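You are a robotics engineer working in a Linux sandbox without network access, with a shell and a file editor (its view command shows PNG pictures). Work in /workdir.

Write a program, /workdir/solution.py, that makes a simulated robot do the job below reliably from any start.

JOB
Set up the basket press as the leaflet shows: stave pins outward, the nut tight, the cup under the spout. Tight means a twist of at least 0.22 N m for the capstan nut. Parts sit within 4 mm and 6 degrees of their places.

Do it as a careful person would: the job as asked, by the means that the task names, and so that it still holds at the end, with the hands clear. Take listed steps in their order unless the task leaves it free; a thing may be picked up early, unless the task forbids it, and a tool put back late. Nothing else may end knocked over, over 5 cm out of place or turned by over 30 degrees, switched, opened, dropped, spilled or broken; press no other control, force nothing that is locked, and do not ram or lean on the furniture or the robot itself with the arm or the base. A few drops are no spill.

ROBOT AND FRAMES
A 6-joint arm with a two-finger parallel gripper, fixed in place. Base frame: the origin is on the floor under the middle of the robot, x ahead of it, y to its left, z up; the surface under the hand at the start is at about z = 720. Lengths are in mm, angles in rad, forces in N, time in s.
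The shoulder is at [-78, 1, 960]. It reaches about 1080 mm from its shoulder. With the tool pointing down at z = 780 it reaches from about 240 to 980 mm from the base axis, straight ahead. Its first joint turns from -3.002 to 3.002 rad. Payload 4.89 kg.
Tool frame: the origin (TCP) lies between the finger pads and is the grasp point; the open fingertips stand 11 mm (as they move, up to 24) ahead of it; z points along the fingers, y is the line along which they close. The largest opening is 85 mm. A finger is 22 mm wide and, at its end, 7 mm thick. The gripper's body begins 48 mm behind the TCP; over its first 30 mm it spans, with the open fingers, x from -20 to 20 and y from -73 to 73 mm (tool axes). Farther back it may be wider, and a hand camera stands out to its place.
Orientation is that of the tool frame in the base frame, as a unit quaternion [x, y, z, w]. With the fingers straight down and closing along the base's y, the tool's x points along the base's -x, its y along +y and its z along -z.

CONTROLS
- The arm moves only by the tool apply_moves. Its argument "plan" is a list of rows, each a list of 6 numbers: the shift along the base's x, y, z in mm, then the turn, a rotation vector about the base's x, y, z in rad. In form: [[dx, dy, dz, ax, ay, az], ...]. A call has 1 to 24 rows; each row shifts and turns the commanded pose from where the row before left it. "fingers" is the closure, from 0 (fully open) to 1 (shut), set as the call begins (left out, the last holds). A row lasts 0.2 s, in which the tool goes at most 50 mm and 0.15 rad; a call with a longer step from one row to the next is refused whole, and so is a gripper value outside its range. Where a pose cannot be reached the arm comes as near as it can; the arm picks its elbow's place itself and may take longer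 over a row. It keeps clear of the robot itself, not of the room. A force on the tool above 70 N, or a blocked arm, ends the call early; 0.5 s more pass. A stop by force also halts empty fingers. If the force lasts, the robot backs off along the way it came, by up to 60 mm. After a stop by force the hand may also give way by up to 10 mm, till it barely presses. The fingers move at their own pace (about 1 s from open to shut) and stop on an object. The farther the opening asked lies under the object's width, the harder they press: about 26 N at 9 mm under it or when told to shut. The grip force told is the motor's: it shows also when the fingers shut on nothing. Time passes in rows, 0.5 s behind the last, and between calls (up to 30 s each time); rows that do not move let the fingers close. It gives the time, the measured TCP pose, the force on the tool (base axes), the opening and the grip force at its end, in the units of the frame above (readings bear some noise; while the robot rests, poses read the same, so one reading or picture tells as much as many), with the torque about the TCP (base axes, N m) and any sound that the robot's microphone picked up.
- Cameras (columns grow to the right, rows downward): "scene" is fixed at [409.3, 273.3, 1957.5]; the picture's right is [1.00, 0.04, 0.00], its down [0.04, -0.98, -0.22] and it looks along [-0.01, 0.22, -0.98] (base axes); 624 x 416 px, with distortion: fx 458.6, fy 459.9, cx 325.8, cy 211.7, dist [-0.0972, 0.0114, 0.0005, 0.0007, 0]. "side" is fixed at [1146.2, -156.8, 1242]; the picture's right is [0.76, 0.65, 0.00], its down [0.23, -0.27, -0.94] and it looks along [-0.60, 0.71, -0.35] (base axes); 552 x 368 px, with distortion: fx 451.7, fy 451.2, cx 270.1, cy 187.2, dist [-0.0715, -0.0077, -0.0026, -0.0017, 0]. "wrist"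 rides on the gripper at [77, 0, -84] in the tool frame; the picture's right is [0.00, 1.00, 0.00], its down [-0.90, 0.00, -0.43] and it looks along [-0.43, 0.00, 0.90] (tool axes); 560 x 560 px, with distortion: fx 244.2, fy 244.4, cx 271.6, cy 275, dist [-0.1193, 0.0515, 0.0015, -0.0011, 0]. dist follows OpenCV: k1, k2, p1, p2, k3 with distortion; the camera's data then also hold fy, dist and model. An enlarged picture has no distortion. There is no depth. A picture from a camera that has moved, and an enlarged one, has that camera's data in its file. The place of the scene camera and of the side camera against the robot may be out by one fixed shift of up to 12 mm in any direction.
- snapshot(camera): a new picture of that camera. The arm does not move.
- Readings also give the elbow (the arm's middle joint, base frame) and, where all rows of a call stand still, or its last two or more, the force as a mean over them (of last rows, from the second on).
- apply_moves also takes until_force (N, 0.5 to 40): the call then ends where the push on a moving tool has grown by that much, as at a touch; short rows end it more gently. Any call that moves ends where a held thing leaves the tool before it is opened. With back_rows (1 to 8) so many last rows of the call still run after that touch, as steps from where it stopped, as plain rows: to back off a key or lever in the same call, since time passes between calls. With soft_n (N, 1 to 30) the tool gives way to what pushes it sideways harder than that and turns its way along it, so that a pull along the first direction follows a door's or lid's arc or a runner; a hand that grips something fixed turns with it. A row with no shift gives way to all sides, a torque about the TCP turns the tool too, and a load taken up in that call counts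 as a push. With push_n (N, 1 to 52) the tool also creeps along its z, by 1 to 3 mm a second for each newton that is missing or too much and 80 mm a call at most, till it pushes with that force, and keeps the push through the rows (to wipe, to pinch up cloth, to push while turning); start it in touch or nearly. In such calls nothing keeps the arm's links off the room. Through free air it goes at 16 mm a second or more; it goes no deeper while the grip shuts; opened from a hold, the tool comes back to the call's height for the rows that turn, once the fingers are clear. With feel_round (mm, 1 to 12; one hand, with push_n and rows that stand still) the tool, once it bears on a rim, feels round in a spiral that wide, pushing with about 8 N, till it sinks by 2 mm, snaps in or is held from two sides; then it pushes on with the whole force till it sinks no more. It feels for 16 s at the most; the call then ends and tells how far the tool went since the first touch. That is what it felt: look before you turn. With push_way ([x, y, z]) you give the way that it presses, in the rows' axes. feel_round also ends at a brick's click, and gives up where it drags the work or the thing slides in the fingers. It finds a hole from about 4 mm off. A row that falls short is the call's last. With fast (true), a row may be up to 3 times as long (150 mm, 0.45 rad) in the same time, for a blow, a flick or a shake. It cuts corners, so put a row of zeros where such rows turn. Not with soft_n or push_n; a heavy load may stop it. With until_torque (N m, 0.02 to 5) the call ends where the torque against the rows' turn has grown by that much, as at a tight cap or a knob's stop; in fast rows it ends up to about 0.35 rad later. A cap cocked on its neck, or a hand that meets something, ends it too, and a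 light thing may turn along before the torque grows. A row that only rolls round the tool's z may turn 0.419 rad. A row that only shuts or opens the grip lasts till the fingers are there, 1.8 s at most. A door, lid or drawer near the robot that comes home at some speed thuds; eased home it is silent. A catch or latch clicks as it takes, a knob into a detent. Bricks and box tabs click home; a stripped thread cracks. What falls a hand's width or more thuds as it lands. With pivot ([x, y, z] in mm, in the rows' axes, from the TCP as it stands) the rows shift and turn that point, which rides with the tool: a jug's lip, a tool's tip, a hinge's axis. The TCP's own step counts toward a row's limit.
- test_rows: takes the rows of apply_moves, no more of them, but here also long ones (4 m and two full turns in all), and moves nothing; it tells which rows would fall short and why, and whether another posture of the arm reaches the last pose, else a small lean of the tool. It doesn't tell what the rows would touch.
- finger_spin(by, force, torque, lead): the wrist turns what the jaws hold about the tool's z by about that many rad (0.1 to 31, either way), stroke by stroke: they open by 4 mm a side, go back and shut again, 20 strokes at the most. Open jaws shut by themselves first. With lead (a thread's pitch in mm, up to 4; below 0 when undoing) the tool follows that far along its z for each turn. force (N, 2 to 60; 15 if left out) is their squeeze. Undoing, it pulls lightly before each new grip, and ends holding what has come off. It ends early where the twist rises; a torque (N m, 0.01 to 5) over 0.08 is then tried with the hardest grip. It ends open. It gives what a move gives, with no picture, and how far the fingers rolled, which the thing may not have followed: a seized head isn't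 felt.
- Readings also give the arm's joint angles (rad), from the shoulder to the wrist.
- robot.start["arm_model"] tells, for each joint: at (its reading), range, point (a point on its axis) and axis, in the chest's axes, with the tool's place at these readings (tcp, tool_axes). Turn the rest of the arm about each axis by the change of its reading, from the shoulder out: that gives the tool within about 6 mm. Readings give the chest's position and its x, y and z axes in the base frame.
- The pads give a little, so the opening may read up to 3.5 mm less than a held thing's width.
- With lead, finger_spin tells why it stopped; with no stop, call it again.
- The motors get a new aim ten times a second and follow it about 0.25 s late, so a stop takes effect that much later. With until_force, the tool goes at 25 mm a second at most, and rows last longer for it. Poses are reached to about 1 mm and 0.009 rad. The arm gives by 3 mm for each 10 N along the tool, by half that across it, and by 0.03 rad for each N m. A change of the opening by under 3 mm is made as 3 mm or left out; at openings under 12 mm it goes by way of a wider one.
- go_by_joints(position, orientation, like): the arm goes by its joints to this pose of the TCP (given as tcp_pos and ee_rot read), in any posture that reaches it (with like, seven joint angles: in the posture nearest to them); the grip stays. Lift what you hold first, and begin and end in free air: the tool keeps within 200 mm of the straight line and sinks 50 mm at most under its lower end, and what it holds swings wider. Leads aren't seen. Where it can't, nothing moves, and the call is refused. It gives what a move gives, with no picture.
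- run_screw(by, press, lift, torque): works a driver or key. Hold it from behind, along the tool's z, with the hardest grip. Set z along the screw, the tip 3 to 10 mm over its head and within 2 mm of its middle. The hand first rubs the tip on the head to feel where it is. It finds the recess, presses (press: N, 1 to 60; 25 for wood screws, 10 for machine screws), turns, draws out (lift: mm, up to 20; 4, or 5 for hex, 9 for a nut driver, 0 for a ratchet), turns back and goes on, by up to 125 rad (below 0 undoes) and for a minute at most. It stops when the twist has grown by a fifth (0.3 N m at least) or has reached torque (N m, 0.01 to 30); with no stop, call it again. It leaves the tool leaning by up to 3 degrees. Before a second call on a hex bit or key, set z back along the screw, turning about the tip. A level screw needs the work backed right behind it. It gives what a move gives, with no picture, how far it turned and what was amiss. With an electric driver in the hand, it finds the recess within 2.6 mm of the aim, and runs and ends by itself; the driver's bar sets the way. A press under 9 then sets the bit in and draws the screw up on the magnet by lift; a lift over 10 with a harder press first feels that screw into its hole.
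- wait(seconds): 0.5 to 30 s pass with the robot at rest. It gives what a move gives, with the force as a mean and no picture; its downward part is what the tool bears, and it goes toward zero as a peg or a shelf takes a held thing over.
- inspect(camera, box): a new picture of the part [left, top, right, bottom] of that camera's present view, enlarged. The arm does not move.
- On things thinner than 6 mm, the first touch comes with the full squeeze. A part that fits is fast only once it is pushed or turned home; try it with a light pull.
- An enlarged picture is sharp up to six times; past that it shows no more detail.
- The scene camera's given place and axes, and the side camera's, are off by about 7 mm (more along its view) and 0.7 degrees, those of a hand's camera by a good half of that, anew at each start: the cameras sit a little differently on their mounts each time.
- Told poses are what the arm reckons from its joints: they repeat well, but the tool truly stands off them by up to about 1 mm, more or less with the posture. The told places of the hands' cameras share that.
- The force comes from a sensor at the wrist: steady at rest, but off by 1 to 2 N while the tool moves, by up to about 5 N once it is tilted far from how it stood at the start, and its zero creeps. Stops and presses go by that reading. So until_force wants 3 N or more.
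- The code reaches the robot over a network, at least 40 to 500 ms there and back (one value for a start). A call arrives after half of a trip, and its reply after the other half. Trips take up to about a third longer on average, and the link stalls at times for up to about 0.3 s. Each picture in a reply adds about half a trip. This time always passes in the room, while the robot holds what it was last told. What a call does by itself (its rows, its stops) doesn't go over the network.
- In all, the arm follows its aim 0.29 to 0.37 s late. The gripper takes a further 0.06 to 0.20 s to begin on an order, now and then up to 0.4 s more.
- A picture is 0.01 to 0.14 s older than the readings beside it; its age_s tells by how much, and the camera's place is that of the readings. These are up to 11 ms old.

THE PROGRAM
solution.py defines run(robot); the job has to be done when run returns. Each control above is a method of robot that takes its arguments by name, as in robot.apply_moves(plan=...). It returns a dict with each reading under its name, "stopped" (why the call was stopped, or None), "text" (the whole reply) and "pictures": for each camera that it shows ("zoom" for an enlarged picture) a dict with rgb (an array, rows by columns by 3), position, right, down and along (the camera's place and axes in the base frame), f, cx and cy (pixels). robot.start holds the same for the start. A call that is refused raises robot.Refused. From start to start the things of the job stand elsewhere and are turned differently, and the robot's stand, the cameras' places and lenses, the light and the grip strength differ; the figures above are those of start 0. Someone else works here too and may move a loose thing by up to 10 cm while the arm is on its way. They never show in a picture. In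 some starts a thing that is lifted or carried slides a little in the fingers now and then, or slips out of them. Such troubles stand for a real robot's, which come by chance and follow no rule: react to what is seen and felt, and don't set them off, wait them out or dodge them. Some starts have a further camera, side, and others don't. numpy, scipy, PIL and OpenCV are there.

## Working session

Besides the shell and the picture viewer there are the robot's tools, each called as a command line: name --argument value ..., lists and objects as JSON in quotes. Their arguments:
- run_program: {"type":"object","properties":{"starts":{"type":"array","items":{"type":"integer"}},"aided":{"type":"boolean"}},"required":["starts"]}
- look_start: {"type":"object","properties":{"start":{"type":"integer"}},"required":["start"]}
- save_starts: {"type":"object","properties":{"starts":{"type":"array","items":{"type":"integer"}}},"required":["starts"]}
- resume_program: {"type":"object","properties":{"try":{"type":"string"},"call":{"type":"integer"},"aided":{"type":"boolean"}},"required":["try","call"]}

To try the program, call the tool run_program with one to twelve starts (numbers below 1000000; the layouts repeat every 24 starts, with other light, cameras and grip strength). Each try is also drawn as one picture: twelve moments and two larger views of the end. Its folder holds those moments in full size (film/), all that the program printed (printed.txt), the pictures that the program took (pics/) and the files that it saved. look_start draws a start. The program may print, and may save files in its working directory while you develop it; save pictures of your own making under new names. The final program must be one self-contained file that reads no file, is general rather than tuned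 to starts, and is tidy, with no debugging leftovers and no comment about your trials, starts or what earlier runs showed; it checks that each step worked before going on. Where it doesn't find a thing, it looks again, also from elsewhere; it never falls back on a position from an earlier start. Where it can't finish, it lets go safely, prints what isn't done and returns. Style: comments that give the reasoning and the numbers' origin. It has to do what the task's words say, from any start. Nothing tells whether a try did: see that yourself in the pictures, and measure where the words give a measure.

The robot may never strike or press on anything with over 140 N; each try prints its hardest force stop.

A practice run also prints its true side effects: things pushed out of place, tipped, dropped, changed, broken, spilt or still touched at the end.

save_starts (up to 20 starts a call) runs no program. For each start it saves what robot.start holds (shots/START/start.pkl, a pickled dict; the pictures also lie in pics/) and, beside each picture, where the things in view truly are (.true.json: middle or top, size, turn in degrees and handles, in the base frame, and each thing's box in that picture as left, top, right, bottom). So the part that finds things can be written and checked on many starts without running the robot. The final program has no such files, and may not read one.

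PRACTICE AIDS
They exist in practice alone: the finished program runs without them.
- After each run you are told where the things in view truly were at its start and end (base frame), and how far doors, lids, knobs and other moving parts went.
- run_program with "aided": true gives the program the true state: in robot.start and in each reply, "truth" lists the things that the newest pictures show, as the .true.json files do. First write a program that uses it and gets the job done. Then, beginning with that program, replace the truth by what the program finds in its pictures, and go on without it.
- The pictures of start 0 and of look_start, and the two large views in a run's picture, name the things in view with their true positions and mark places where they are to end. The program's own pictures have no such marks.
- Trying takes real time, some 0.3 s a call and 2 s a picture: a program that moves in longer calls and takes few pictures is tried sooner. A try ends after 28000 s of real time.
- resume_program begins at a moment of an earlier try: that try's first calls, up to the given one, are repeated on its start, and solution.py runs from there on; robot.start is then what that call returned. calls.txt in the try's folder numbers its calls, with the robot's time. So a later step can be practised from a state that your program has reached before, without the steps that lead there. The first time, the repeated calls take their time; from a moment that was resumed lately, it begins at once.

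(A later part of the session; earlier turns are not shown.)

```bash
cd /workdir/dev/src; cat 40_vision.py 45_find.py
```

```text
# ------------------------------------------------------------------------------------ vision

def edge_field(rgb, floor=None):
    """Edges as a field of doubled angles, near length 1 on a clear edge whatever its contrast."""
    gx, gy = (cv2.Sobel(rgb, cv2.CV_32F, *order, scale=1 / 8) for order in ((1, 0), (0, 1)))
    xx, yy, xy = (gx * gx).sum(2), (gy * gy).sum(2), (gx * gy).sum(2)
    floor = floor or max(16.0, 9 * float(np.median(xx + yy)))  # three times the noise, 4 levels at least
    return np.dstack([xx - yy, 2 * xy]) / (xx + yy + floor)[..., None]


def doubled_angle(normals):
    return np.c_[normals[:, 0] ** 2 - normals[:, 1] ** 2, 2 * normals[:, 0] * normals[:, 1]]


class View:
    """One picture with its camera. mount corrects the camera's told pose, in its own axes;
    blue is the table's colour as this camera sees it."""

    def __init__(self, picture, mount=None, tcp=None, gap=FULL_GAP, blue=(0, 0)):
        left, _, right = np.linalg.svd(np.c_[picture["right"], picture["down"], picture["along"]])
        self.told = pose(picture["position"], left @ right)
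        self.mount = np.eye(4) if mount is None else mount
        self.tcp, self.gap, self.blue = tcp, gap, blue
        self.focal = np.array([picture["f"], picture.get("fy", picture["f"])])
        self.centre = np.array([picture["cx"], picture["cy"]])
        self.distortion = np.array(picture.get("dist", np.zeros(5)), float)
        self.raw = np.asarray(picture["rgb"])
        self.size = np.array(self.raw.shape[1::-1])

    def rgb(self):
        return cv2.GaussianBlur(np.float32(self.raw), (0, 0), 0.8)

    def tinted(self, blue):
        self.blue = blue
        self.__dict__.pop("hue", None)
        return self

    @property
    def camera(self):
        return self.told @ self.mount

    @property
    def eye(self):
        return self.camera[:3, 3]

    def project(self, points):
        seen = carry(inverse(self.camera), points)
        flat = seen[..., :2] / np.maximum(seen[..., 2:], 1e-3)
        if self.distortion.any():
            k1, k2, p1, p2, _ = self.distortion
            x, y = np.clip(flat[..., 0], -1.6, 1.6), np.clip(flat[..., 1], -1.6, 1.6)
            r2 = x * x + y * y
            gain = 1 + k1 * r2 + k2 * r2 * r2
            flat = np.stack([x * gain + 2 * p1 * x * y + p2 * (r2 + 2 * x * x),
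                             y * gain + p1 * (r2 + 2 * y * y) + 2 * p2 * x * y], -1)
        return flat * self.focal + self.centre

    def inside(self, pixels, margin=2):
        return ((pixels >= margin) & (pixels < self.size - 1 - margin)).all(-1)

    def scale(self, point):
        """Pixels for each mm at a point."""
        return self.focal[0] / max(carry(inverse(self.camera), point)[2], 30.0)

    @staticmethod
    def read(image, pixels):
        """Values of an image between its pixels; 0 outside it."""
        grid = np.clip(pixels, -9, 9999).astype(np.float32)
        values = cv2.remap(image, np.atleast_2d(grid[..., 0]), np.atleast_2d(grid[..., 1]), cv2.INTER_LINEAR)
        return values.reshape(pixels.shape[:-1] + image.shape[2:])

    def grain(self):
        return edge_field(self.rgb)

    def hue(self):
        """The two colour measures of TINTS for each pixel."""
        return np.log(self.rgb + 4) @ np.float32([[1, 1], [0, -2], [-1, 1]]) - np.float32(self.blue)

    def hand_triangles(self):
        if self.tcp is None:
            return np.zeros((0, 3, 3))
        return carry(self.tcp, hand_at(round(self.gap)).triangles)


def occluders(view, middle, radius, others):
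    """Triangles of the hand, and of those other things that may stand before a ball."""
    sight = middle - view.eye
    found = [view.hand_triangles]
    for shape, frame in others:
        to_other = carry(frame, shape.middle) - view.eye
        share = np.clip(to_other @ sight / (sight @ sight), 0, 1)
        if length(to_other - share * sight) < shape.radius + radius * share:
            found.append(carry(frame, shape.triangles))
    return np.concatenate(found)


class Outline:
    """The edge points of a shape that a view shows: its contour, and its creases."""

    def __init__(self, view, shape, frame, others=()):
        eye = carry(inverse(frame), view.eye)
        facing = (shape.beside * (eye - shape.edge)[:, None]).sum(2) > 0
        contour = facing[:, 0] != facing[:, 1]
        keep = np.flatnonzero(contour | (facing.all(1) & shape.crease))
        keep = keep[view.inside(view.project(carry(frame, shape.edge[keep])))]
        lifted = shape.edge[keep] + 0.15 * shape.beside[keep].sum(1)  # off the surface, which would hide itself
        clear = ~hidden(lifted, eye, shape.triangles)
        keep, lifted = keep[clear], lifted[clear]
        screen = occluders(view, carry(frame, shape.middle), shape.radius, others)
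        keep = keep[~hidden(carry(frame, lifted), view.eye, screen)]
        self.view, self.points, self.tangents, self.contour = view, shape.edge[keep], shape.tangent[keep], contour[keep]
        self.found = self.normals = self.weights = None

    def pixels(self, frame):
        """The points in the picture, and the unit normals of their edges there."""
        pixels = self.view.project(carry(frame, self.points))
        along = unit(self.view.project(carry(frame, self.points + 0.5 * self.tangents)) - pixels)
        return pixels, np.c_[-along[:, 1], along[:, 0]]

    def match(self, frame, window):
        """Seek each point's edge within a window (pixels) along its normal."""
        pixels, normals = self.pixels(frame)
        steps = np.arange(-window - 1, window + 1.01, 0.5)
        ladder = pixels[:, None] + normals[:, None] * steps[:, None]
        sideways = normals[:, None, ::-1] * (1.5, -1.5)
        profile = sum(View.read(self.view.rgb, ladder + k * sideways) for k in (-1, 0, 1)) / 3
        slope, steps = length(profile[:, 2:] - profile[:, :-2]), steps[2:-2]
        before, here, after = slope[:, :-2], slope[:, 1:-1], slope[:, 2:]
        peaks = np.where((here >= before) & (here >= after), here, 0)
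        best = np.arange(len(pixels)), np.argmax(np.sqrt(peaks) * np.exp(-0.5 * (steps / (0.8 * window)) ** 2), 1)
        between = (before[best] - after[best]) / np.minimum(before[best] - 2 * here[best] + after[best], -1e-6)
        self.found = pixels + normals * (steps[best[1]] + 0.25 * np.clip(between, -1, 1))[:, None]
        self.normals = normals
        # A step of 20 levels a pixel is a sure edge. Creases are rounded, so they count for less.
        self.weights = (np.minimum(peaks[best], 20) / 20 * (peaks[best] > 3) * np.where(self.contour, 1.0, 0.6)
                        * self.view.inside(pixels, window + 2))

    def misfit(self, frame):
        return ((self.view.project(carry(frame, self.points)) - self.found) * self.normals).sum(1)

    def support(self, frame):
        """For each point, about 1 where the picture has an edge of its direction, else about 0."""
        pixels, normals = self.pixels(frame)
        return (View.read(self.view.grain, pixels) * doubled_angle(normals)).sum(1)


def solve(misfit, weights, spread, tolerance, start=None):
    """Robust Gauss-Newton. spread is how far each unknown is likely to lie from 0; a misfit
    well over the tolerance (pixels) is taken for a wrong edge."""
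    values = np.zeros(len(spread)) if start is None else start
    base = misfit(values)
    slopes = np.array([(misfit(values + 1e-4 * e) - base) / 1e-4 for e in np.eye(len(values))]).T
    prior, change = 1 / np.asarray(spread) ** 2, np.zeros(len(values))
    for _ in range(8):
        trust = weights ** 2 / (1 + ((base + slopes @ change) / tolerance) ** 2)
        change = -np.linalg.solve(slopes.T @ (slopes * trust[:, None]) + np.diag(prior),
                                  slopes.T @ (trust * base) + prior * values)
    return values + change


def nudged(frame, values, basis):
    """A pose shifted by values[:3] and turned by values[3:], along and about the axes of basis."""
    return basis @ pose(values[:3], turn(values[3:])) @ inverse(basis) @ frame


STANDING = (20, 20, 1e-4, 1e-6, 1e-6, 0.3)  # a thing that rests at a known height: x, y and yaw are free
FREE = (20, 20, 20, 0.3, 0.3, 0.3)


def refine(shape, frame, views, others=(), spread=STANDING, reach=2.5, basis=None):
    """Pull a pose, good to about reach (mm), onto the pictures' edges."""
    basis = pose(carry(frame, shape.middle)) if basis is None else basis
    values, now = np.zeros(6), frame
    for share in (1.0, 0.7, 0.45, 0.3, 0.0):
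        if share in (1.0, 0.45):
            outlines = [o for o in (Outline(view, shape, now, others) for view in views) if len(o.points) > 5]
        if not outlines:
            break
        windows = [max(2.0, round(share * reach * o.view.scale(carry(now, shape.middle)))) for o in outlines]
        for outline, window in zip(outlines, windows):
            outline.match(now, window)
        values = solve(lambda v: np.concatenate([o.misfit(nudged(frame, v, basis)) for o in outlines]),
                       np.concatenate([o.weights for o in outlines]), spread, max(windows) / 4, values)
        now = nudged(frame, values, basis)
    return now


def sweep(shape, frame, views, span, step, turns=(0.0,), others=(), basis=None):
    """Try shifts within +-span and the given turns, in the x-y plane of basis (else a level one).
    Returns the pose whose edges fit best."""
    middle = carry(frame, shape.middle)
    basis = pose(middle) if basis is None else basis
    steps = np.arange(-span, span + 1e-6, step)
    shifts = np.array([(x, y, 0) for x in steps for y in steps]) @ basis[:3, :3].T
    fields = [cv2.GaussianBlur(view.grain, (0, 0), max(0.6, 0.45 * step * view.scale(middle))) for view in views]
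    best, best_score = frame, -np.inf
    for angle in turns:
        turned = nudged(frame, (0, 0, 0, 0, 0, angle), basis)
        scores, count = np.zeros(len(shifts)), 1
        for view, field in zip(views, fields):
            outline = Outline(view, shape, turned, others)
            if len(outline.points) > 5:
                thin = slice(None, None, len(outline.points) // 250 + 1)
                normals = outline.pixels(turned)[1][thin]
                pixels = view.project(carry(turned, outline.points[thin]) + shifts[:, None])
                scores += (View.read(field, pixels) * doubled_angle(normals)).sum((1, 2))
                count += len(normals)
        if scores.max() / count > best_score:
            best, best_score = shifted(turned, shifts[scores.argmax()]), scores.max() / count
    return best


def edge_support(shape, frame, views, others=()):
    """Mean support of a shape's contour in the views, and the number of points it rests on."""
    values = [np.zeros(0)]
    for view in views:
        outline = Outline(view, shape, frame, others)
        if len(outline.points):
            values.append(outline.support(frame)[outline.contour])
    values = np.concatenate(values)
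    return (values.mean() if len(values) else 0.0), len(values)


def tint_match(hue, kind):
    """Near 1 for colours within a kind's range, near 0 well outside it."""
    first, second, first_width, second_width = TINTS.get(kind, (0, 0, np.inf, np.inf))
    off = ((hue[..., 0] - first) / first_width) ** 2 + ((hue[..., 1] - second) / second_width) ** 2
    return 1 / (1 + off * off * off)


def tint_support(kind, shape, frame, views, others=()):
    """How much of a shape's visible surface has the colour of that kind."""
    values = [np.zeros(1)]
    thin = slice(None, None, len(shape.face) // 300 + 1)
    for view in views:
        eye = carry(inverse(frame), view.eye)
        points = (shape.face + 0.2 * shape.normal)[thin][(unit(eye - shape.face) * shape.normal).sum(1)[thin] > 0.2]
        points = carry(frame, points[~hidden(points, eye, shape.triangles)])
        points = points[view.inside(view.project(points))]
        points = points[~hidden(points, view.eye, occluders(view, carry(frame, shape.middle), shape.radius, others))]
        if len(points):
            values.append(tint_match(View.read(view.hue, view.project(points)), kind))
    return np.concatenate(values).mean()


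def spot_tray(view):
    """The red tray round its grey floor: returns the middle and how red the ring is."""
    logs = np.log(view.rgb + 3)
    # This measure ignores a warm or cool light. The tray has 0.4 to 0.8; tiles and woods have under 0.2.
    red = np.clip((logs @ (1, -2, 1) - 0.2) / 0.2, 0, 1).astype(np.float32)
    step = 3.0
    grid = np.stack(np.meshgrid(np.arange(-600, 1200, step), np.arange(-1100, 1100, step), [TABLE + 85.0]), -1)[:, :, 0]
    flat = View.read(red, view.project(grid))
    radius = step * length(np.stack(np.meshgrid(np.arange(-42, 43), np.arange(-42, 43)), -1))
    ring, rest = (radius > 64) & (radius < 95), (radius < 58) | ((radius > 105) & (radius < 125))
    score = cv2.filter2D(flat, -1, (ring / ring.sum() - rest / rest.sum()).astype(np.float32))
    best = np.unravel_index(score.argmax(), score.shape)
    return grid[best] * (1, 1, 0) + TABLE * UP, float(score[best])


def calibrate(views, frames):
    """Solve for the camera's mount and the press's pose together. frames holds the press as each
    view alone shows it; they disagree by the mount's error, which turns with the tool."""
    press = level(*np.mean([f[:2, 3] for f in frames], 0), TABLE, yaw_of(frames[0]))
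    outlines = [Outline(view, PRESS, frame) for view, frame in zip(views, frames)]
    spread = (20, 20, 0.05, 1e-6, 1e-6, 0.1) + (6,) * 3 + (0.01,) * 3

    def misfit(values):
        for view in views:
            view.mount = pose(values[6:9], turn(values[9:]))
        return np.concatenate([o.misfit(nudged(press, values[:6], press)) for o in outlines])

    values = np.zeros(12)
    for tolerance in (20.0, 3.0, 1.0, 0.6, 0.5):
        if tolerance != 3.0:
            for outline, frame in zip(outlines, frames):
                outline.match(frame, 3.0)
        values = solve(misfit, np.concatenate([o.weights for o in outlines]), spread, tolerance, values)
        error = np.abs(misfit(values))[np.concatenate([o.weights for o in outlines]) > 0.3]
        frames = [nudged(press, values[:6], press)] * len(views)
    return frames[0], views[0].mount, float(np.median(error))


class TopView:
    """Several views laid on one level grid. Only at its true height does an edge fall on the same
    cells in all of them, so a shape is sought by its upper edges, each in the slice of its height."""

    STEP = 2.0

    def __init__(self, views, frame, bounds):
        self.views, self.frame = views, frame
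        xs, ys = np.arange(*bounds[:2], self.STEP), np.arange(*bounds[2:], self.STEP)
        self.grid = np.stack(np.meshgrid(xs, ys, [0.0]), -1)[:, :, 0]
        self.weights = [self._weight(view) for view in views]
        self.slices = {}

    @staticmethod
    def _weight(view):
        """Steep rays count most, as they pass the fewest other things; the hand's pixels count nothing."""
        pixels = np.stack(np.meshgrid(*map(np.arange, view.size)), -1)
        rays = np.dstack([(pixels - view.centre) / view.focal, np.ones(pixels.shape[:2])]) @ view.camera[:3, :3].T
        slant = length(rays[..., :2]) / np.maximum(-rays[..., 2], 1e-3)
        weight = np.float32(np.exp(-(slant / 0.8) ** 2) * view.inside(pixels, 4))
        for triangle in view.hand_triangles[((view.hand_triangles - view.eye) @ view.camera[:3, 2] > 10).all(1)]:
            cv2.fillConvexPoly(weight, np.int32(view.project(triangle)), 0)
        return weight

    def _warp(self, view, image, z):
        """An image of a view (enlarged, so without distortion) as it falls on the grid at a height."""
        cells = inverse(view.camera) @ self.frame @ pose(self.grid[0, 0] + UP * z, np.eye(3) * self.STEP)
        lens = np.array([[view.focal[0], 0, view.centre[0]], [0, view.focal[1], view.centre[1]], [0, 0, 1]])
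        return cv2.warpPerspective(image, lens @ cells[:3, [0, 1, 3]], self.grid.shape[1::-1],
                                   flags=cv2.INTER_LINEAR | cv2.WARP_INVERSE_MAP)

    def edges(self, z):
        if z not in self.slices:
            total, shares = np.zeros((2,) + self.grid.shape[:2], np.float32), 0.1
            for view, weight in zip(self.views, self.weights):
                share = self._warp(view, weight, z)
                if share.any():
                    x, y, w, h = cv2.boundingRect(np.uint8(share > 0))
                    part = np.s_[y:y + h, x:x + w]
                    field = edge_field(self._warp(view, view.rgb, z)[part], 40.0)
                    total[:, part[0], part[1]] += field.transpose(2, 0, 1) * share[part]
                    shares = shares + share
            self.slices[z] = [cv2.GaussianBlur(half / shares, (0, 0), 0.7) for half in total]
        return self.slices[z]

    def tints(self, kind, heights):
        """For each height, how well the views agree on the kind's colour in each cell."""
        sums = np.zeros((len(heights),) + self.grid.shape[:2] + (2,), np.float32)
        for view, weight in zip(self.views, self.weights):
            image = np.dstack([weight * tint_match(view.hue, kind), weight])
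            sums += [self._warp(view, image, z) for z in heights]
        return {z: [total[..., 0] / (total[..., 1] + 0.1)] for z, total in zip(heights, sums)}

    def _gather(self, images, points, factors):
        """Sum over the points of images[height], shifted by each point's place and weighted."""
        total = np.zeros(self.grid.shape[:2], np.float32)
        rows, columns = total.shape
        for (x, y, z), factor in zip(points, np.float32(factors)):
            i, j = round(y / self.STEP), round(x / self.STEP)
            if abs(i) < rows and abs(j) < columns:
                for image, weight in zip(images[round(z)], factor):
                    total[max(0, -i):rows - max(0, i), max(0, -j):columns - max(0, j)] += (
                        weight * image[max(0, i):rows + min(0, i), max(0, j):columns + min(0, j)])
        return total / len(points)

    def candidates(self, kind, rest, yaws, count):
        """The likeliest poses of a kind that lies in a resting pose, best first."""
        shape, up = SHAPES[kind], rest[2, :3]
        facing = shape.beside @ up > 0.05
        keep = ((facing[:, 0] != facing[:, 1]) | (facing.all(1) & shape.crease)) & (np.abs(shape.tangent @ up) < 0.7)
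        keep &= carry(rest, shape.edge)[:, 2] < 110  # higher edges leave the pictures
        keep[keep] = ~hidden(shape.edge[keep] + 0.15 * shape.beside[keep].sum(1), 3000 * up + 1, shape.triangles)
        keep = np.flatnonzero(keep)[::keep.sum() // 90 + 1]
        edges, tangents = carry(rest, shape.edge[keep]), shape.tangent[keep] @ rest[:3, :3].T
        across = np.arctan2(tangents[:, 0], -tangents[:, 1])
        # Whatever lies on the surface, or within it, shows the kind's colour from all sides.
        inner = carry(rest, shape.face - 1.0 * shape.normal)
        inner = inner[inner[:, 2] < 110]
        inner = inner[np.argsort(-inner[:, 2])[:max(30, len(inner) // 3)]]
        inner = inner[::len(inner) // 30 + 1]
        for points in (edges, inner):
            points[:, 2] = 6 * np.round(points[:, 2] / 6)  # a slice for each 6 mm of height
        fields = {z: self.edges(z) for z in set(edges[:, 2])}
        tints = self.tints(kind, list(set(inner[:, 2])))
        best, best_yaw = np.zeros((2,) + self.grid.shape[:2], np.float32)
        for yaw in yaws:
            doubled = np.c_[np.cos(2 * (across + yaw)), np.sin(2 * (across + yaw))]
            score = self._gather(fields, carry(level(yaw=yaw), edges), doubled)
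            score *= self._gather(tints, carry(level(yaw=yaw), inner), np.ones((len(inner), 1))) + 0.1
            best_yaw[score > best] = yaw
            best = np.maximum(best, score)
        found = []
        for _ in range(count):
            cell = np.unravel_index(best.argmax(), best.shape)
            found.append((float(best[cell]), self.frame @ level(*self.grid[cell], best_yaw[cell]) @ rest))
            best[length(self.grid - self.grid[cell]) < 22] = 0
        return found


def likeness(kind, frame, views, others=()):
    """From 0 to 1: a thing truly there scores 0.5 or more, by its edges and its colour."""
    edges, count = edge_support(SHAPES[kind], frame, views, others)
    if count < 12:
        return 0.0
    return edges * min(1.0, 0.3 + tint_support(kind, SHAPES[kind], frame, views, others))


def pin_evidence(frame, views, others):
    """Above 0 where a stave's pin shows, below 0 where it should and doesn't, 0 where it is hidden."""
    screen = [*others, (STAVE_BODY, frame)]
    edges, count = edge_support(PIN, frame, views, screen)
    return (edges + tint_support("pin", PIN, frame, views, screen) - 0.25) * count / (count + 30)  # wood scores under 0.25


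def on_lugs(frame, views, others, span):
    """A hoop's pose, turned by what its lugs alone tell; the ring's many edges say nothing of that."""
    return sweep(LUGS, frame, views, 0, 1.5, np.arange(-span, span + 1, 1.0) * DEG, others, frame)


def fit(kind, frame, views, others=(), span=4.0, turns=(0.0,)):
    """A resting thing's pose near a guess, and how like the thing the pictures are there."""
    shape = SHAPES[kind]
    middle = carry(frame, shape.middle)
    views = sorted((v for v in views if v.inside(v.project(middle), 10)), key=lambda v: length(v.eye - middle))[:5]
    frame = refine(shape, sweep(shape, frame, views, span, 1.0 if span < 9 else 2.0, turns, others), views, others)
    if kind == "stave" and tilt_of(frame) < 5 * DEG:
        frame = max((frame, frame @ level(yaw=np.pi)), key=lambda f: pin_evidence(f, views, others))
    if kind == "hoop" and tilt_of(frame) < 5 * DEG:
        frame = on_lugs(frame, views, others, 15 if len(views) == 1 else 90)
    frame = refine(shape, frame, views, others, reach=1.5)
    return frame, likeness(kind, frame, views, others)


# How far a part is likely to be off in the pads' frame, whose z is the closing line:
SIDEWAYS = (1e-4, 1e-4, 0.7, 0.004, 0.004, 1e-6)  # with the play of the fingers
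TAKEN = (0.7, 0.7, 0.3, 0.004, 0.004, 1e-6)  # as they close on it
SLID = (1.0, 1.0, 0.3, 0.004, 0.004, 0.015)  # from where a slide was found to end


def slid(shape, frame, view, pads, others):
    """A held part's pose after a slide along the pads, or None if the picture shows no slide."""
    basis = pads @ level(yaw=np.arctan2(-pads[2, 1], -pads[2, 0]))  # its x points down
    outline = Outline(view, shape, frame, others)
    if len(outline.points) < 30:
        return None
    # The camera lies in the plane of the pads, so only the edges across that plane tell a slide.
    points, (pixels, normals) = carry(frame, outline.points), outline.pixels(frame)
    telling = np.hypot(*(((view.project(points + way) - pixels) * normals).sum(1) for way in basis[:3, :2].T))
    keep = np.flatnonzero(telling > 0.25 * telling.max())
    keep = keep[::len(keep) // 150 + 1]
    points, doubled = points[keep], doubled_angle(normals[keep])
    field = cv2.GaussianBlur(view.grain, (0, 0), 0.8)
    shifts = np.array([(x, y, 0) for x in np.arange(-4, 16, 0.5) for y in np.arange(-3, 3.1, 0.5)])
    # A part sinks, and swings as far as its weight hangs to one side; anything else needs more proof.
    lever = abs(carry(inverse(basis) @ frame, shape.middle)[1])
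    swing = np.clip(4 + lever / 2, 4, 40) * DEG
    doubt = 0.04 * np.abs(shifts[:, 1]) + 0.002 * shifts[:, 0] + 0.04 * np.maximum(0, -shifts[:, 0])
    step = 0.7 / length(points - basis[:3, 3]).max()
    angles = step * np.arange(-round(swing / step), round(swing / step) + 1)
    scores = np.array([(View.read(field, view.project(
        carry(nudged(np.eye(4), (0, 0, 0, 0, 0, angle), basis), points) + (shifts @ basis[:3, :3].T)[:, None]))
        * doubled).sum(2).mean(1) - doubt - 0.15 * abs(angle) / swing for angle in angles])
    angle, shift = np.unravel_index(scores.argmax(), scores.shape)
    unmoved = scores[np.abs(angles) < 1.5 * step][:, length(shifts) < 0.8].max()
    if scores.max() < unmoved + 0.08:
        return None
    return refine(shape, nudged(frame, (*shifts[shift], 0, 0, angles[angle]), basis), [view], others, SLID, 0.8, basis)


class Eyes:
    """The wrist camera."""

    def __init__(self, arm):
        self.arm = arm
        self.lens = arm.robot.start["pictures"]["wrist"]
        self.mount, self.blue = np.eye(4), (0, 0)

    def look(self, points, margin=10.0):
        """An enlarged picture that holds the points, with a margin (mm) round them."""
        camera = self.arm.tcp @ CAMERA
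        right, down, along, position = camera[:3].T
        whole = View(dict(self.lens, position=position, right=right, down=down, along=along), self.mount)
        points = np.atleast_2d(points)
        pixels = np.clip(whole.project(points), 0, whole.size)
        low, high = pixels.min(0), pixels.max(0)
        # Six times is the greatest enlargement that adds detail.
        half = (high - low).max() / 2 + margin * whole.scale(points.mean(0))
        half = np.clip(half, whole.size.min() / 12, whole.size.min() / 2 - 1)
        middle = np.clip((low + high) / 2, half, whole.size - 1 - half)
        corners = [int(v) for v in (*(middle - half), *(middle + half))]
        picture = self.arm.robot.inspect(camera="wrist", box=corners)["pictures"]["zoom"]
        return View(picture, self.mount, self.arm.tcp, self.arm.gap, self.blue)

    def look_at(self, shape, frame, margin=10.0):
        return self.look(carry(frame, shape.hull), margin)
```

```bash
cd /workdir/dev/src; cat 47_hunt.py
```

```text
class Hunt:
    """Seeks a part that may lie anyhow. Many poses are drawn where the pictures show its colour
    and nothing known accounts for it; each then climbs towards a better fit, and the best stay."""

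    SHRINK = 2  # the pictures are read at half their size, about 1.2 mm a pixel

    def __init__(self, kind, views, solids, seed=0):
        self.kind, self.shape, self.views = kind, SHAPES[kind], views
        self.chance = np.random.default_rng(seed)
        self.depths, self.colours = zip(*(self._evidence(view, solids) for view in views))
        self.grains = [self._strange_edges(view, solids, depth) for view, depth in zip(views, self.depths)]

    def _evidence(self, view, solids):
        """How far each pixel sees before it meets something known, and what it says for the kind:
        from -1 for another colour to 1 for its own colour where that is not to be expected."""
        size = view.size // self.SHRINK
        match = cv2.resize(tint_match(view.hue, self.kind), size, interpolation=cv2.INTER_AREA)
        expected = cv2.resize(tint_match(view.hue, "table"), size, interpolation=cv2.INTER_AREA)
        depth = np.full_like(match, 1e4)
        clouds = [carry(frame, shape.cloud) for shape, frame in solids] + [carry(view.tcp, hand_at(round(view.gap)).skin)]
        for points in clouds:
            ranges = carry(inverse(view.camera), points)[:, 2]
            pixels = np.int32(view.project(points) / self.SHRINK)
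            keep = (ranges > 20) & ((pixels >= 0) & (pixels < size)).all(1)
            if keep.any():
                own = np.full_like(depth, 1e4)
                np.minimum.at(own, (pixels[keep, 1], pixels[keep, 0]), ranges[keep])
                spot = np.ones((2 * int(view.focal[0] / self.SHRINK * 3 / np.median(ranges[keep]) + 0.5) + 1,) * 2)
                own = cv2.erode(own, spot)
                # A known thing's colour is judged from its pixels some way round.
                shown = np.float32(own < depth)
                usual = cv2.blur(match * shown, (75, 75)) / (cv2.blur(shown, (75, 75)) + 1e-6)
                expected, depth = np.where(shown > 0, np.minimum(1, 1.5 * usual), expected), np.minimum(depth, own)
        return depth, (match * (2 - expected) - 1) * (self.kind in TINTS)

    def _strange_edges(self, view, solids, depth):
        """A view's edges, less those of the known things."""
        strange = np.ones(view.grain.shape[:2], np.float32)
        for shape, frame in solids:
            outline = Outline(view, shape, frame)
            if len(outline.points):
                seen = carry(inverse(view.camera) @ frame, outline.points)
                shown = seen[:, 2] < View.read(depth, view.project(carry(frame, outline.points)) / self.SHRINK) + 15
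                ends = outline.points[shown, None] + outline.tangents[shown, None] * [[-2.5], [2.5]]
                cv2.polylines(strange, list(np.int32(view.project(carry(frame, ends)).round())), False, 0, 3)
        return cv2.resize(view.grain * strange[..., None], depth.shape[::-1], interpolation=cv2.INTER_AREA)

    def _maps(self, blur):
        return [np.dstack([depth, cv2.GaussianBlur(colour, (0, 0), blur / 2), blur ** 0.7 * cv2.GaussianBlur(grain, (0, 0), blur)])
                for depth, colour, grain in zip(self.depths, self.colours, self.grains)]

    def _read(self, view, image, seen):
        """An image's values at points in the camera's frame; 0 where something known hides them."""
        pixels = (seen[..., :2] / seen[..., 2:] * np.float32(view.focal) + np.float32(view.centre - 0.5)) / self.SHRINK
        values = View.read(image, pixels)
        return values[..., 1:] * (seen[..., 2:] < values[..., :1] - 1)

    def score(self, frames, maps, count):
        """How well each pose fits, judged by a count of the points on its faces and edges."""
        if len(frames) > 30000:
            return np.concatenate([self.score(half, maps, count) for half in np.array_split(frames, 2)])
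        shape = self.shape
        faces = self.chance.permutation(len(shape.face))[:count]
        edges = self.chance.permutation(np.flatnonzero(shape.crease))[:count]
        face, normal, edge, tangent, beside = (np.float32(v) for v in (
            shape.face[faces], shape.normal[faces], shape.edge[edges], shape.tangent[edges], shape.beside[edges]))
        area, lines = np.zeros((2, len(frames)))
        for view, image in zip(self.views, maps):
            to_camera = np.float32(inverse(view.camera) @ frames)
            axes, place = to_camera[:, :3, :3].swapaxes(1, 2), to_camera[:, None, :3, 3]
            sight = -unit(np.float32(shape.middle) + (axes * place).sum(2))  # towards the camera, in the part's frame
            area += (self._read(view, image, face @ axes + place)[..., 0] * np.maximum(0, sight @ normal.T)).mean(1)
            seen, along = edge @ axes + place, tangent @ axes
            x, y = (along[..., k] - seen[..., k] / seen[..., 2] * along[..., 2] for k in (0, 1))
            values = self._read(view, image, seen)
            support = (values[..., 1] * (y * y - x * x) - values[..., 2] * 2 * x * y) / (np.hypot(x, y) + 0.05)
            lines += (support * (np.maximum(sight @ beside[:, 0].T, sight @ beside[:, 1].T) > 0)).mean(1)
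        return (2 * area + lines) / len(maps)

    def _on_table(self, frames):
        return shifted(frames, np.outer(np.maximum(0, TABLE - (frames[:, 2, :3] @ self.shape.hull.T).min(1) - frames[:, 2, 3]), UP))

    def draw(self, point, reach, count):
        """Poses that have a point of an edge where the views agree on an edge and on the colour."""
        steps = np.arange(-reach, reach, 3.0)
        cells = np.stack(np.meshgrid(point[0] + steps, point[1] + steps, TABLE + np.arange(6, SPINDLE_TOP, 4.0)), -1)
        cells, votes = cells.reshape(len(steps), -1, 3), 0
        for view, image in zip(self.views, self._maps(1.0)):
            values = self._read(view, image, np.float32(carry(inverse(view.camera), cells)))
            votes += np.minimum(values[..., 0] + 0.6, 1) * np.minimum(length(values[..., 1:]) + 0.1, 0.6)
        odds = np.float64(np.maximum(votes.ravel(), 0)) ** 5 + 1e-9
        cells = cells.reshape(-1, 3)[self.chance.choice(len(odds), count, p=odds / odds.sum())]
        # A third are turned anyhow, a third as they would rest on the table, a third stand nearly upright.
        axes = Rotation.random(count, self.chance).as_matrix()
        spins = turn(np.outer(self.chance.uniform(0, 2 * np.pi, count // 3), UP))
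        axes[1::3] = spins @ self.chance.choice([facing_down(way) for way in [-Z, *RESTS[self.kind]]], count // 3)
        axes[2::3] = spins @ turn(self.chance.normal(0, 0.2, (count // 3, 3)))
        edges = self.chance.choice(self.shape.edge[self.shape.crease], count)
        return self._on_table(pose(cells - (axes @ edges[..., None])[..., 0], axes))

    def best(self, point, reach):
        """The few poses that fit best within a reach of a point."""
        frames, middle = self.draw(point, reach, 30000 * round(1 + (self.shape.radius / 60) ** 3)), self.shape.middle
        for keep, stride, blur, count in ((1500, 9, 4, 24), (500, 6, 3, 32), (200, 4, 2.2, 40), (80, 2.5, 1.5, 60), (30, 1.5, 1, 90)):
            maps = self._maps(blur)
            frames = frames[np.argsort(-self.score(frames, maps, count))]
            frames = self.distinct(frames, stride)[:keep]
            for _ in range(3):
                tries = 6 + 600 // keep
                jumps = self.chance.normal(0, stride / 2, (2, tries, len(frames), 3)) * (np.arange(tries) > 0)[:, None, None]
                axes = frames[:, :3, :3] @ turn((jumps[0] / self.shape.arms).reshape(-1, 3)).reshape(tries, -1, 3, 3)
                tried = self._on_table(pose(carry(frames, [middle])[:, 0] + jumps[1] - axes @ middle, axes).reshape(-1, 4, 4))
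                scores = self.score(tried, maps, count).reshape(tries, -1)
                frames = tried.reshape(tries, -1, 4, 4)[scores.argmax(0), np.arange(len(frames))]
        return self.distinct(frames[np.argsort(-scores.max(0))], 8.0)[:3]

    def distinct(self, frames, apart):
        """Of poses that fill much the same space, the first."""
        spread = frames[:, :3, :3] @ np.diag(self.shape.face.std(0)) @ frames[:, :3, :3].swapaxes(1, 2)
        marks = np.c_[carry(frames, [self.shape.middle])[:, 0], spread[:, [0, 1, 2, 0, 0, 1], [0, 1, 2, 1, 2, 2]]]
        return frames[np.sort(np.unique(np.round(marks / apart), axis=0, return_index=True)[1])]


def flip(axis, height, angle=np.pi):
    return level(z=height) @ pose(axes=turn(axis * angle)) @ level(z=-height)


# Turns that leave a part's bulk much where it was; only its small features tell them apart.
FLIPS = {"stave": [flip(X, 49), flip(Y, 49), flip(Z, 49)], "plate": [flip(Y, 6)], "block": [flip(X, 15.1, np.pi / 2)],
         "disc": [flip(X, 3.5)], "nut": [flip(X, 17), flip(X, 13.5), flip(X, 17, np.pi / 2), flip(X, 17, -np.pi / 2)],
         "cup": [flip(X, 21)]}


def sunk(shape, frame, solids):
    """How deep a shape lies in the table or in other solids."""
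    points = carry(frame, shape.edge)
    depth = TABLE - points[:, 2].min()
    for other, place in solids:
        if length(carry(place, other.middle) - carry(frame, shape.middle)) < other.radius + shape.radius:
            local = carry(inverse(place), points)
            apart, nearest = KDTree(other.face).query(local, 3)
            under = ((other.face[nearest] - local[:, None]) * other.normal[nearest]).sum(2).min(1)
            depth = max(depth, np.sort(np.where(under > apart[:, 0] - 2.5, under, 0))[-3])
    return depth


def seek(kind, views, solids, point, reach, seed):
    """The likeliest pose of a part that may lie anyhow, and its likeness."""
    shape, found = SHAPES[kind], []
    for guess in Hunt(kind, views, solids, seed).best(point, reach):
        for frame in [guess] + [guess @ change for change in FLIPS.get(kind, [])]:
            frame = refine(shape, frame, views, solids, FREE, 3.5)
            if kind == "hoop":
                frame = on_lugs(frame, views, solids, 90)
            frame = refine(shape, frame, views, solids, FREE, 2.0)
            score = likeness(kind, frame, views, solids) - 0.06 * max(0, sunk(shape, frame, solids) - 1)
            found.append((score + (0.5 * pin_evidence(frame, views, solids) if kind == "stave" else 0), score, frame))
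    _, score, frame = max(found, key=lambda entry: entry[0])
    if kind in ("bag", "hoop", "block") and tilt_of(frame) > np.pi / 2:  # these are the same either way up
        frame = frame @ flip(Y, shape.middle[2])
    if tilt_of(frame) < 3 * DEG and abs(frame[2, 3] - TABLE) < 3:
        frame = refine(shape, level(*frame[:2, 3], TABLE, yaw_of(frame)), views, solids)
    return frame, score
```

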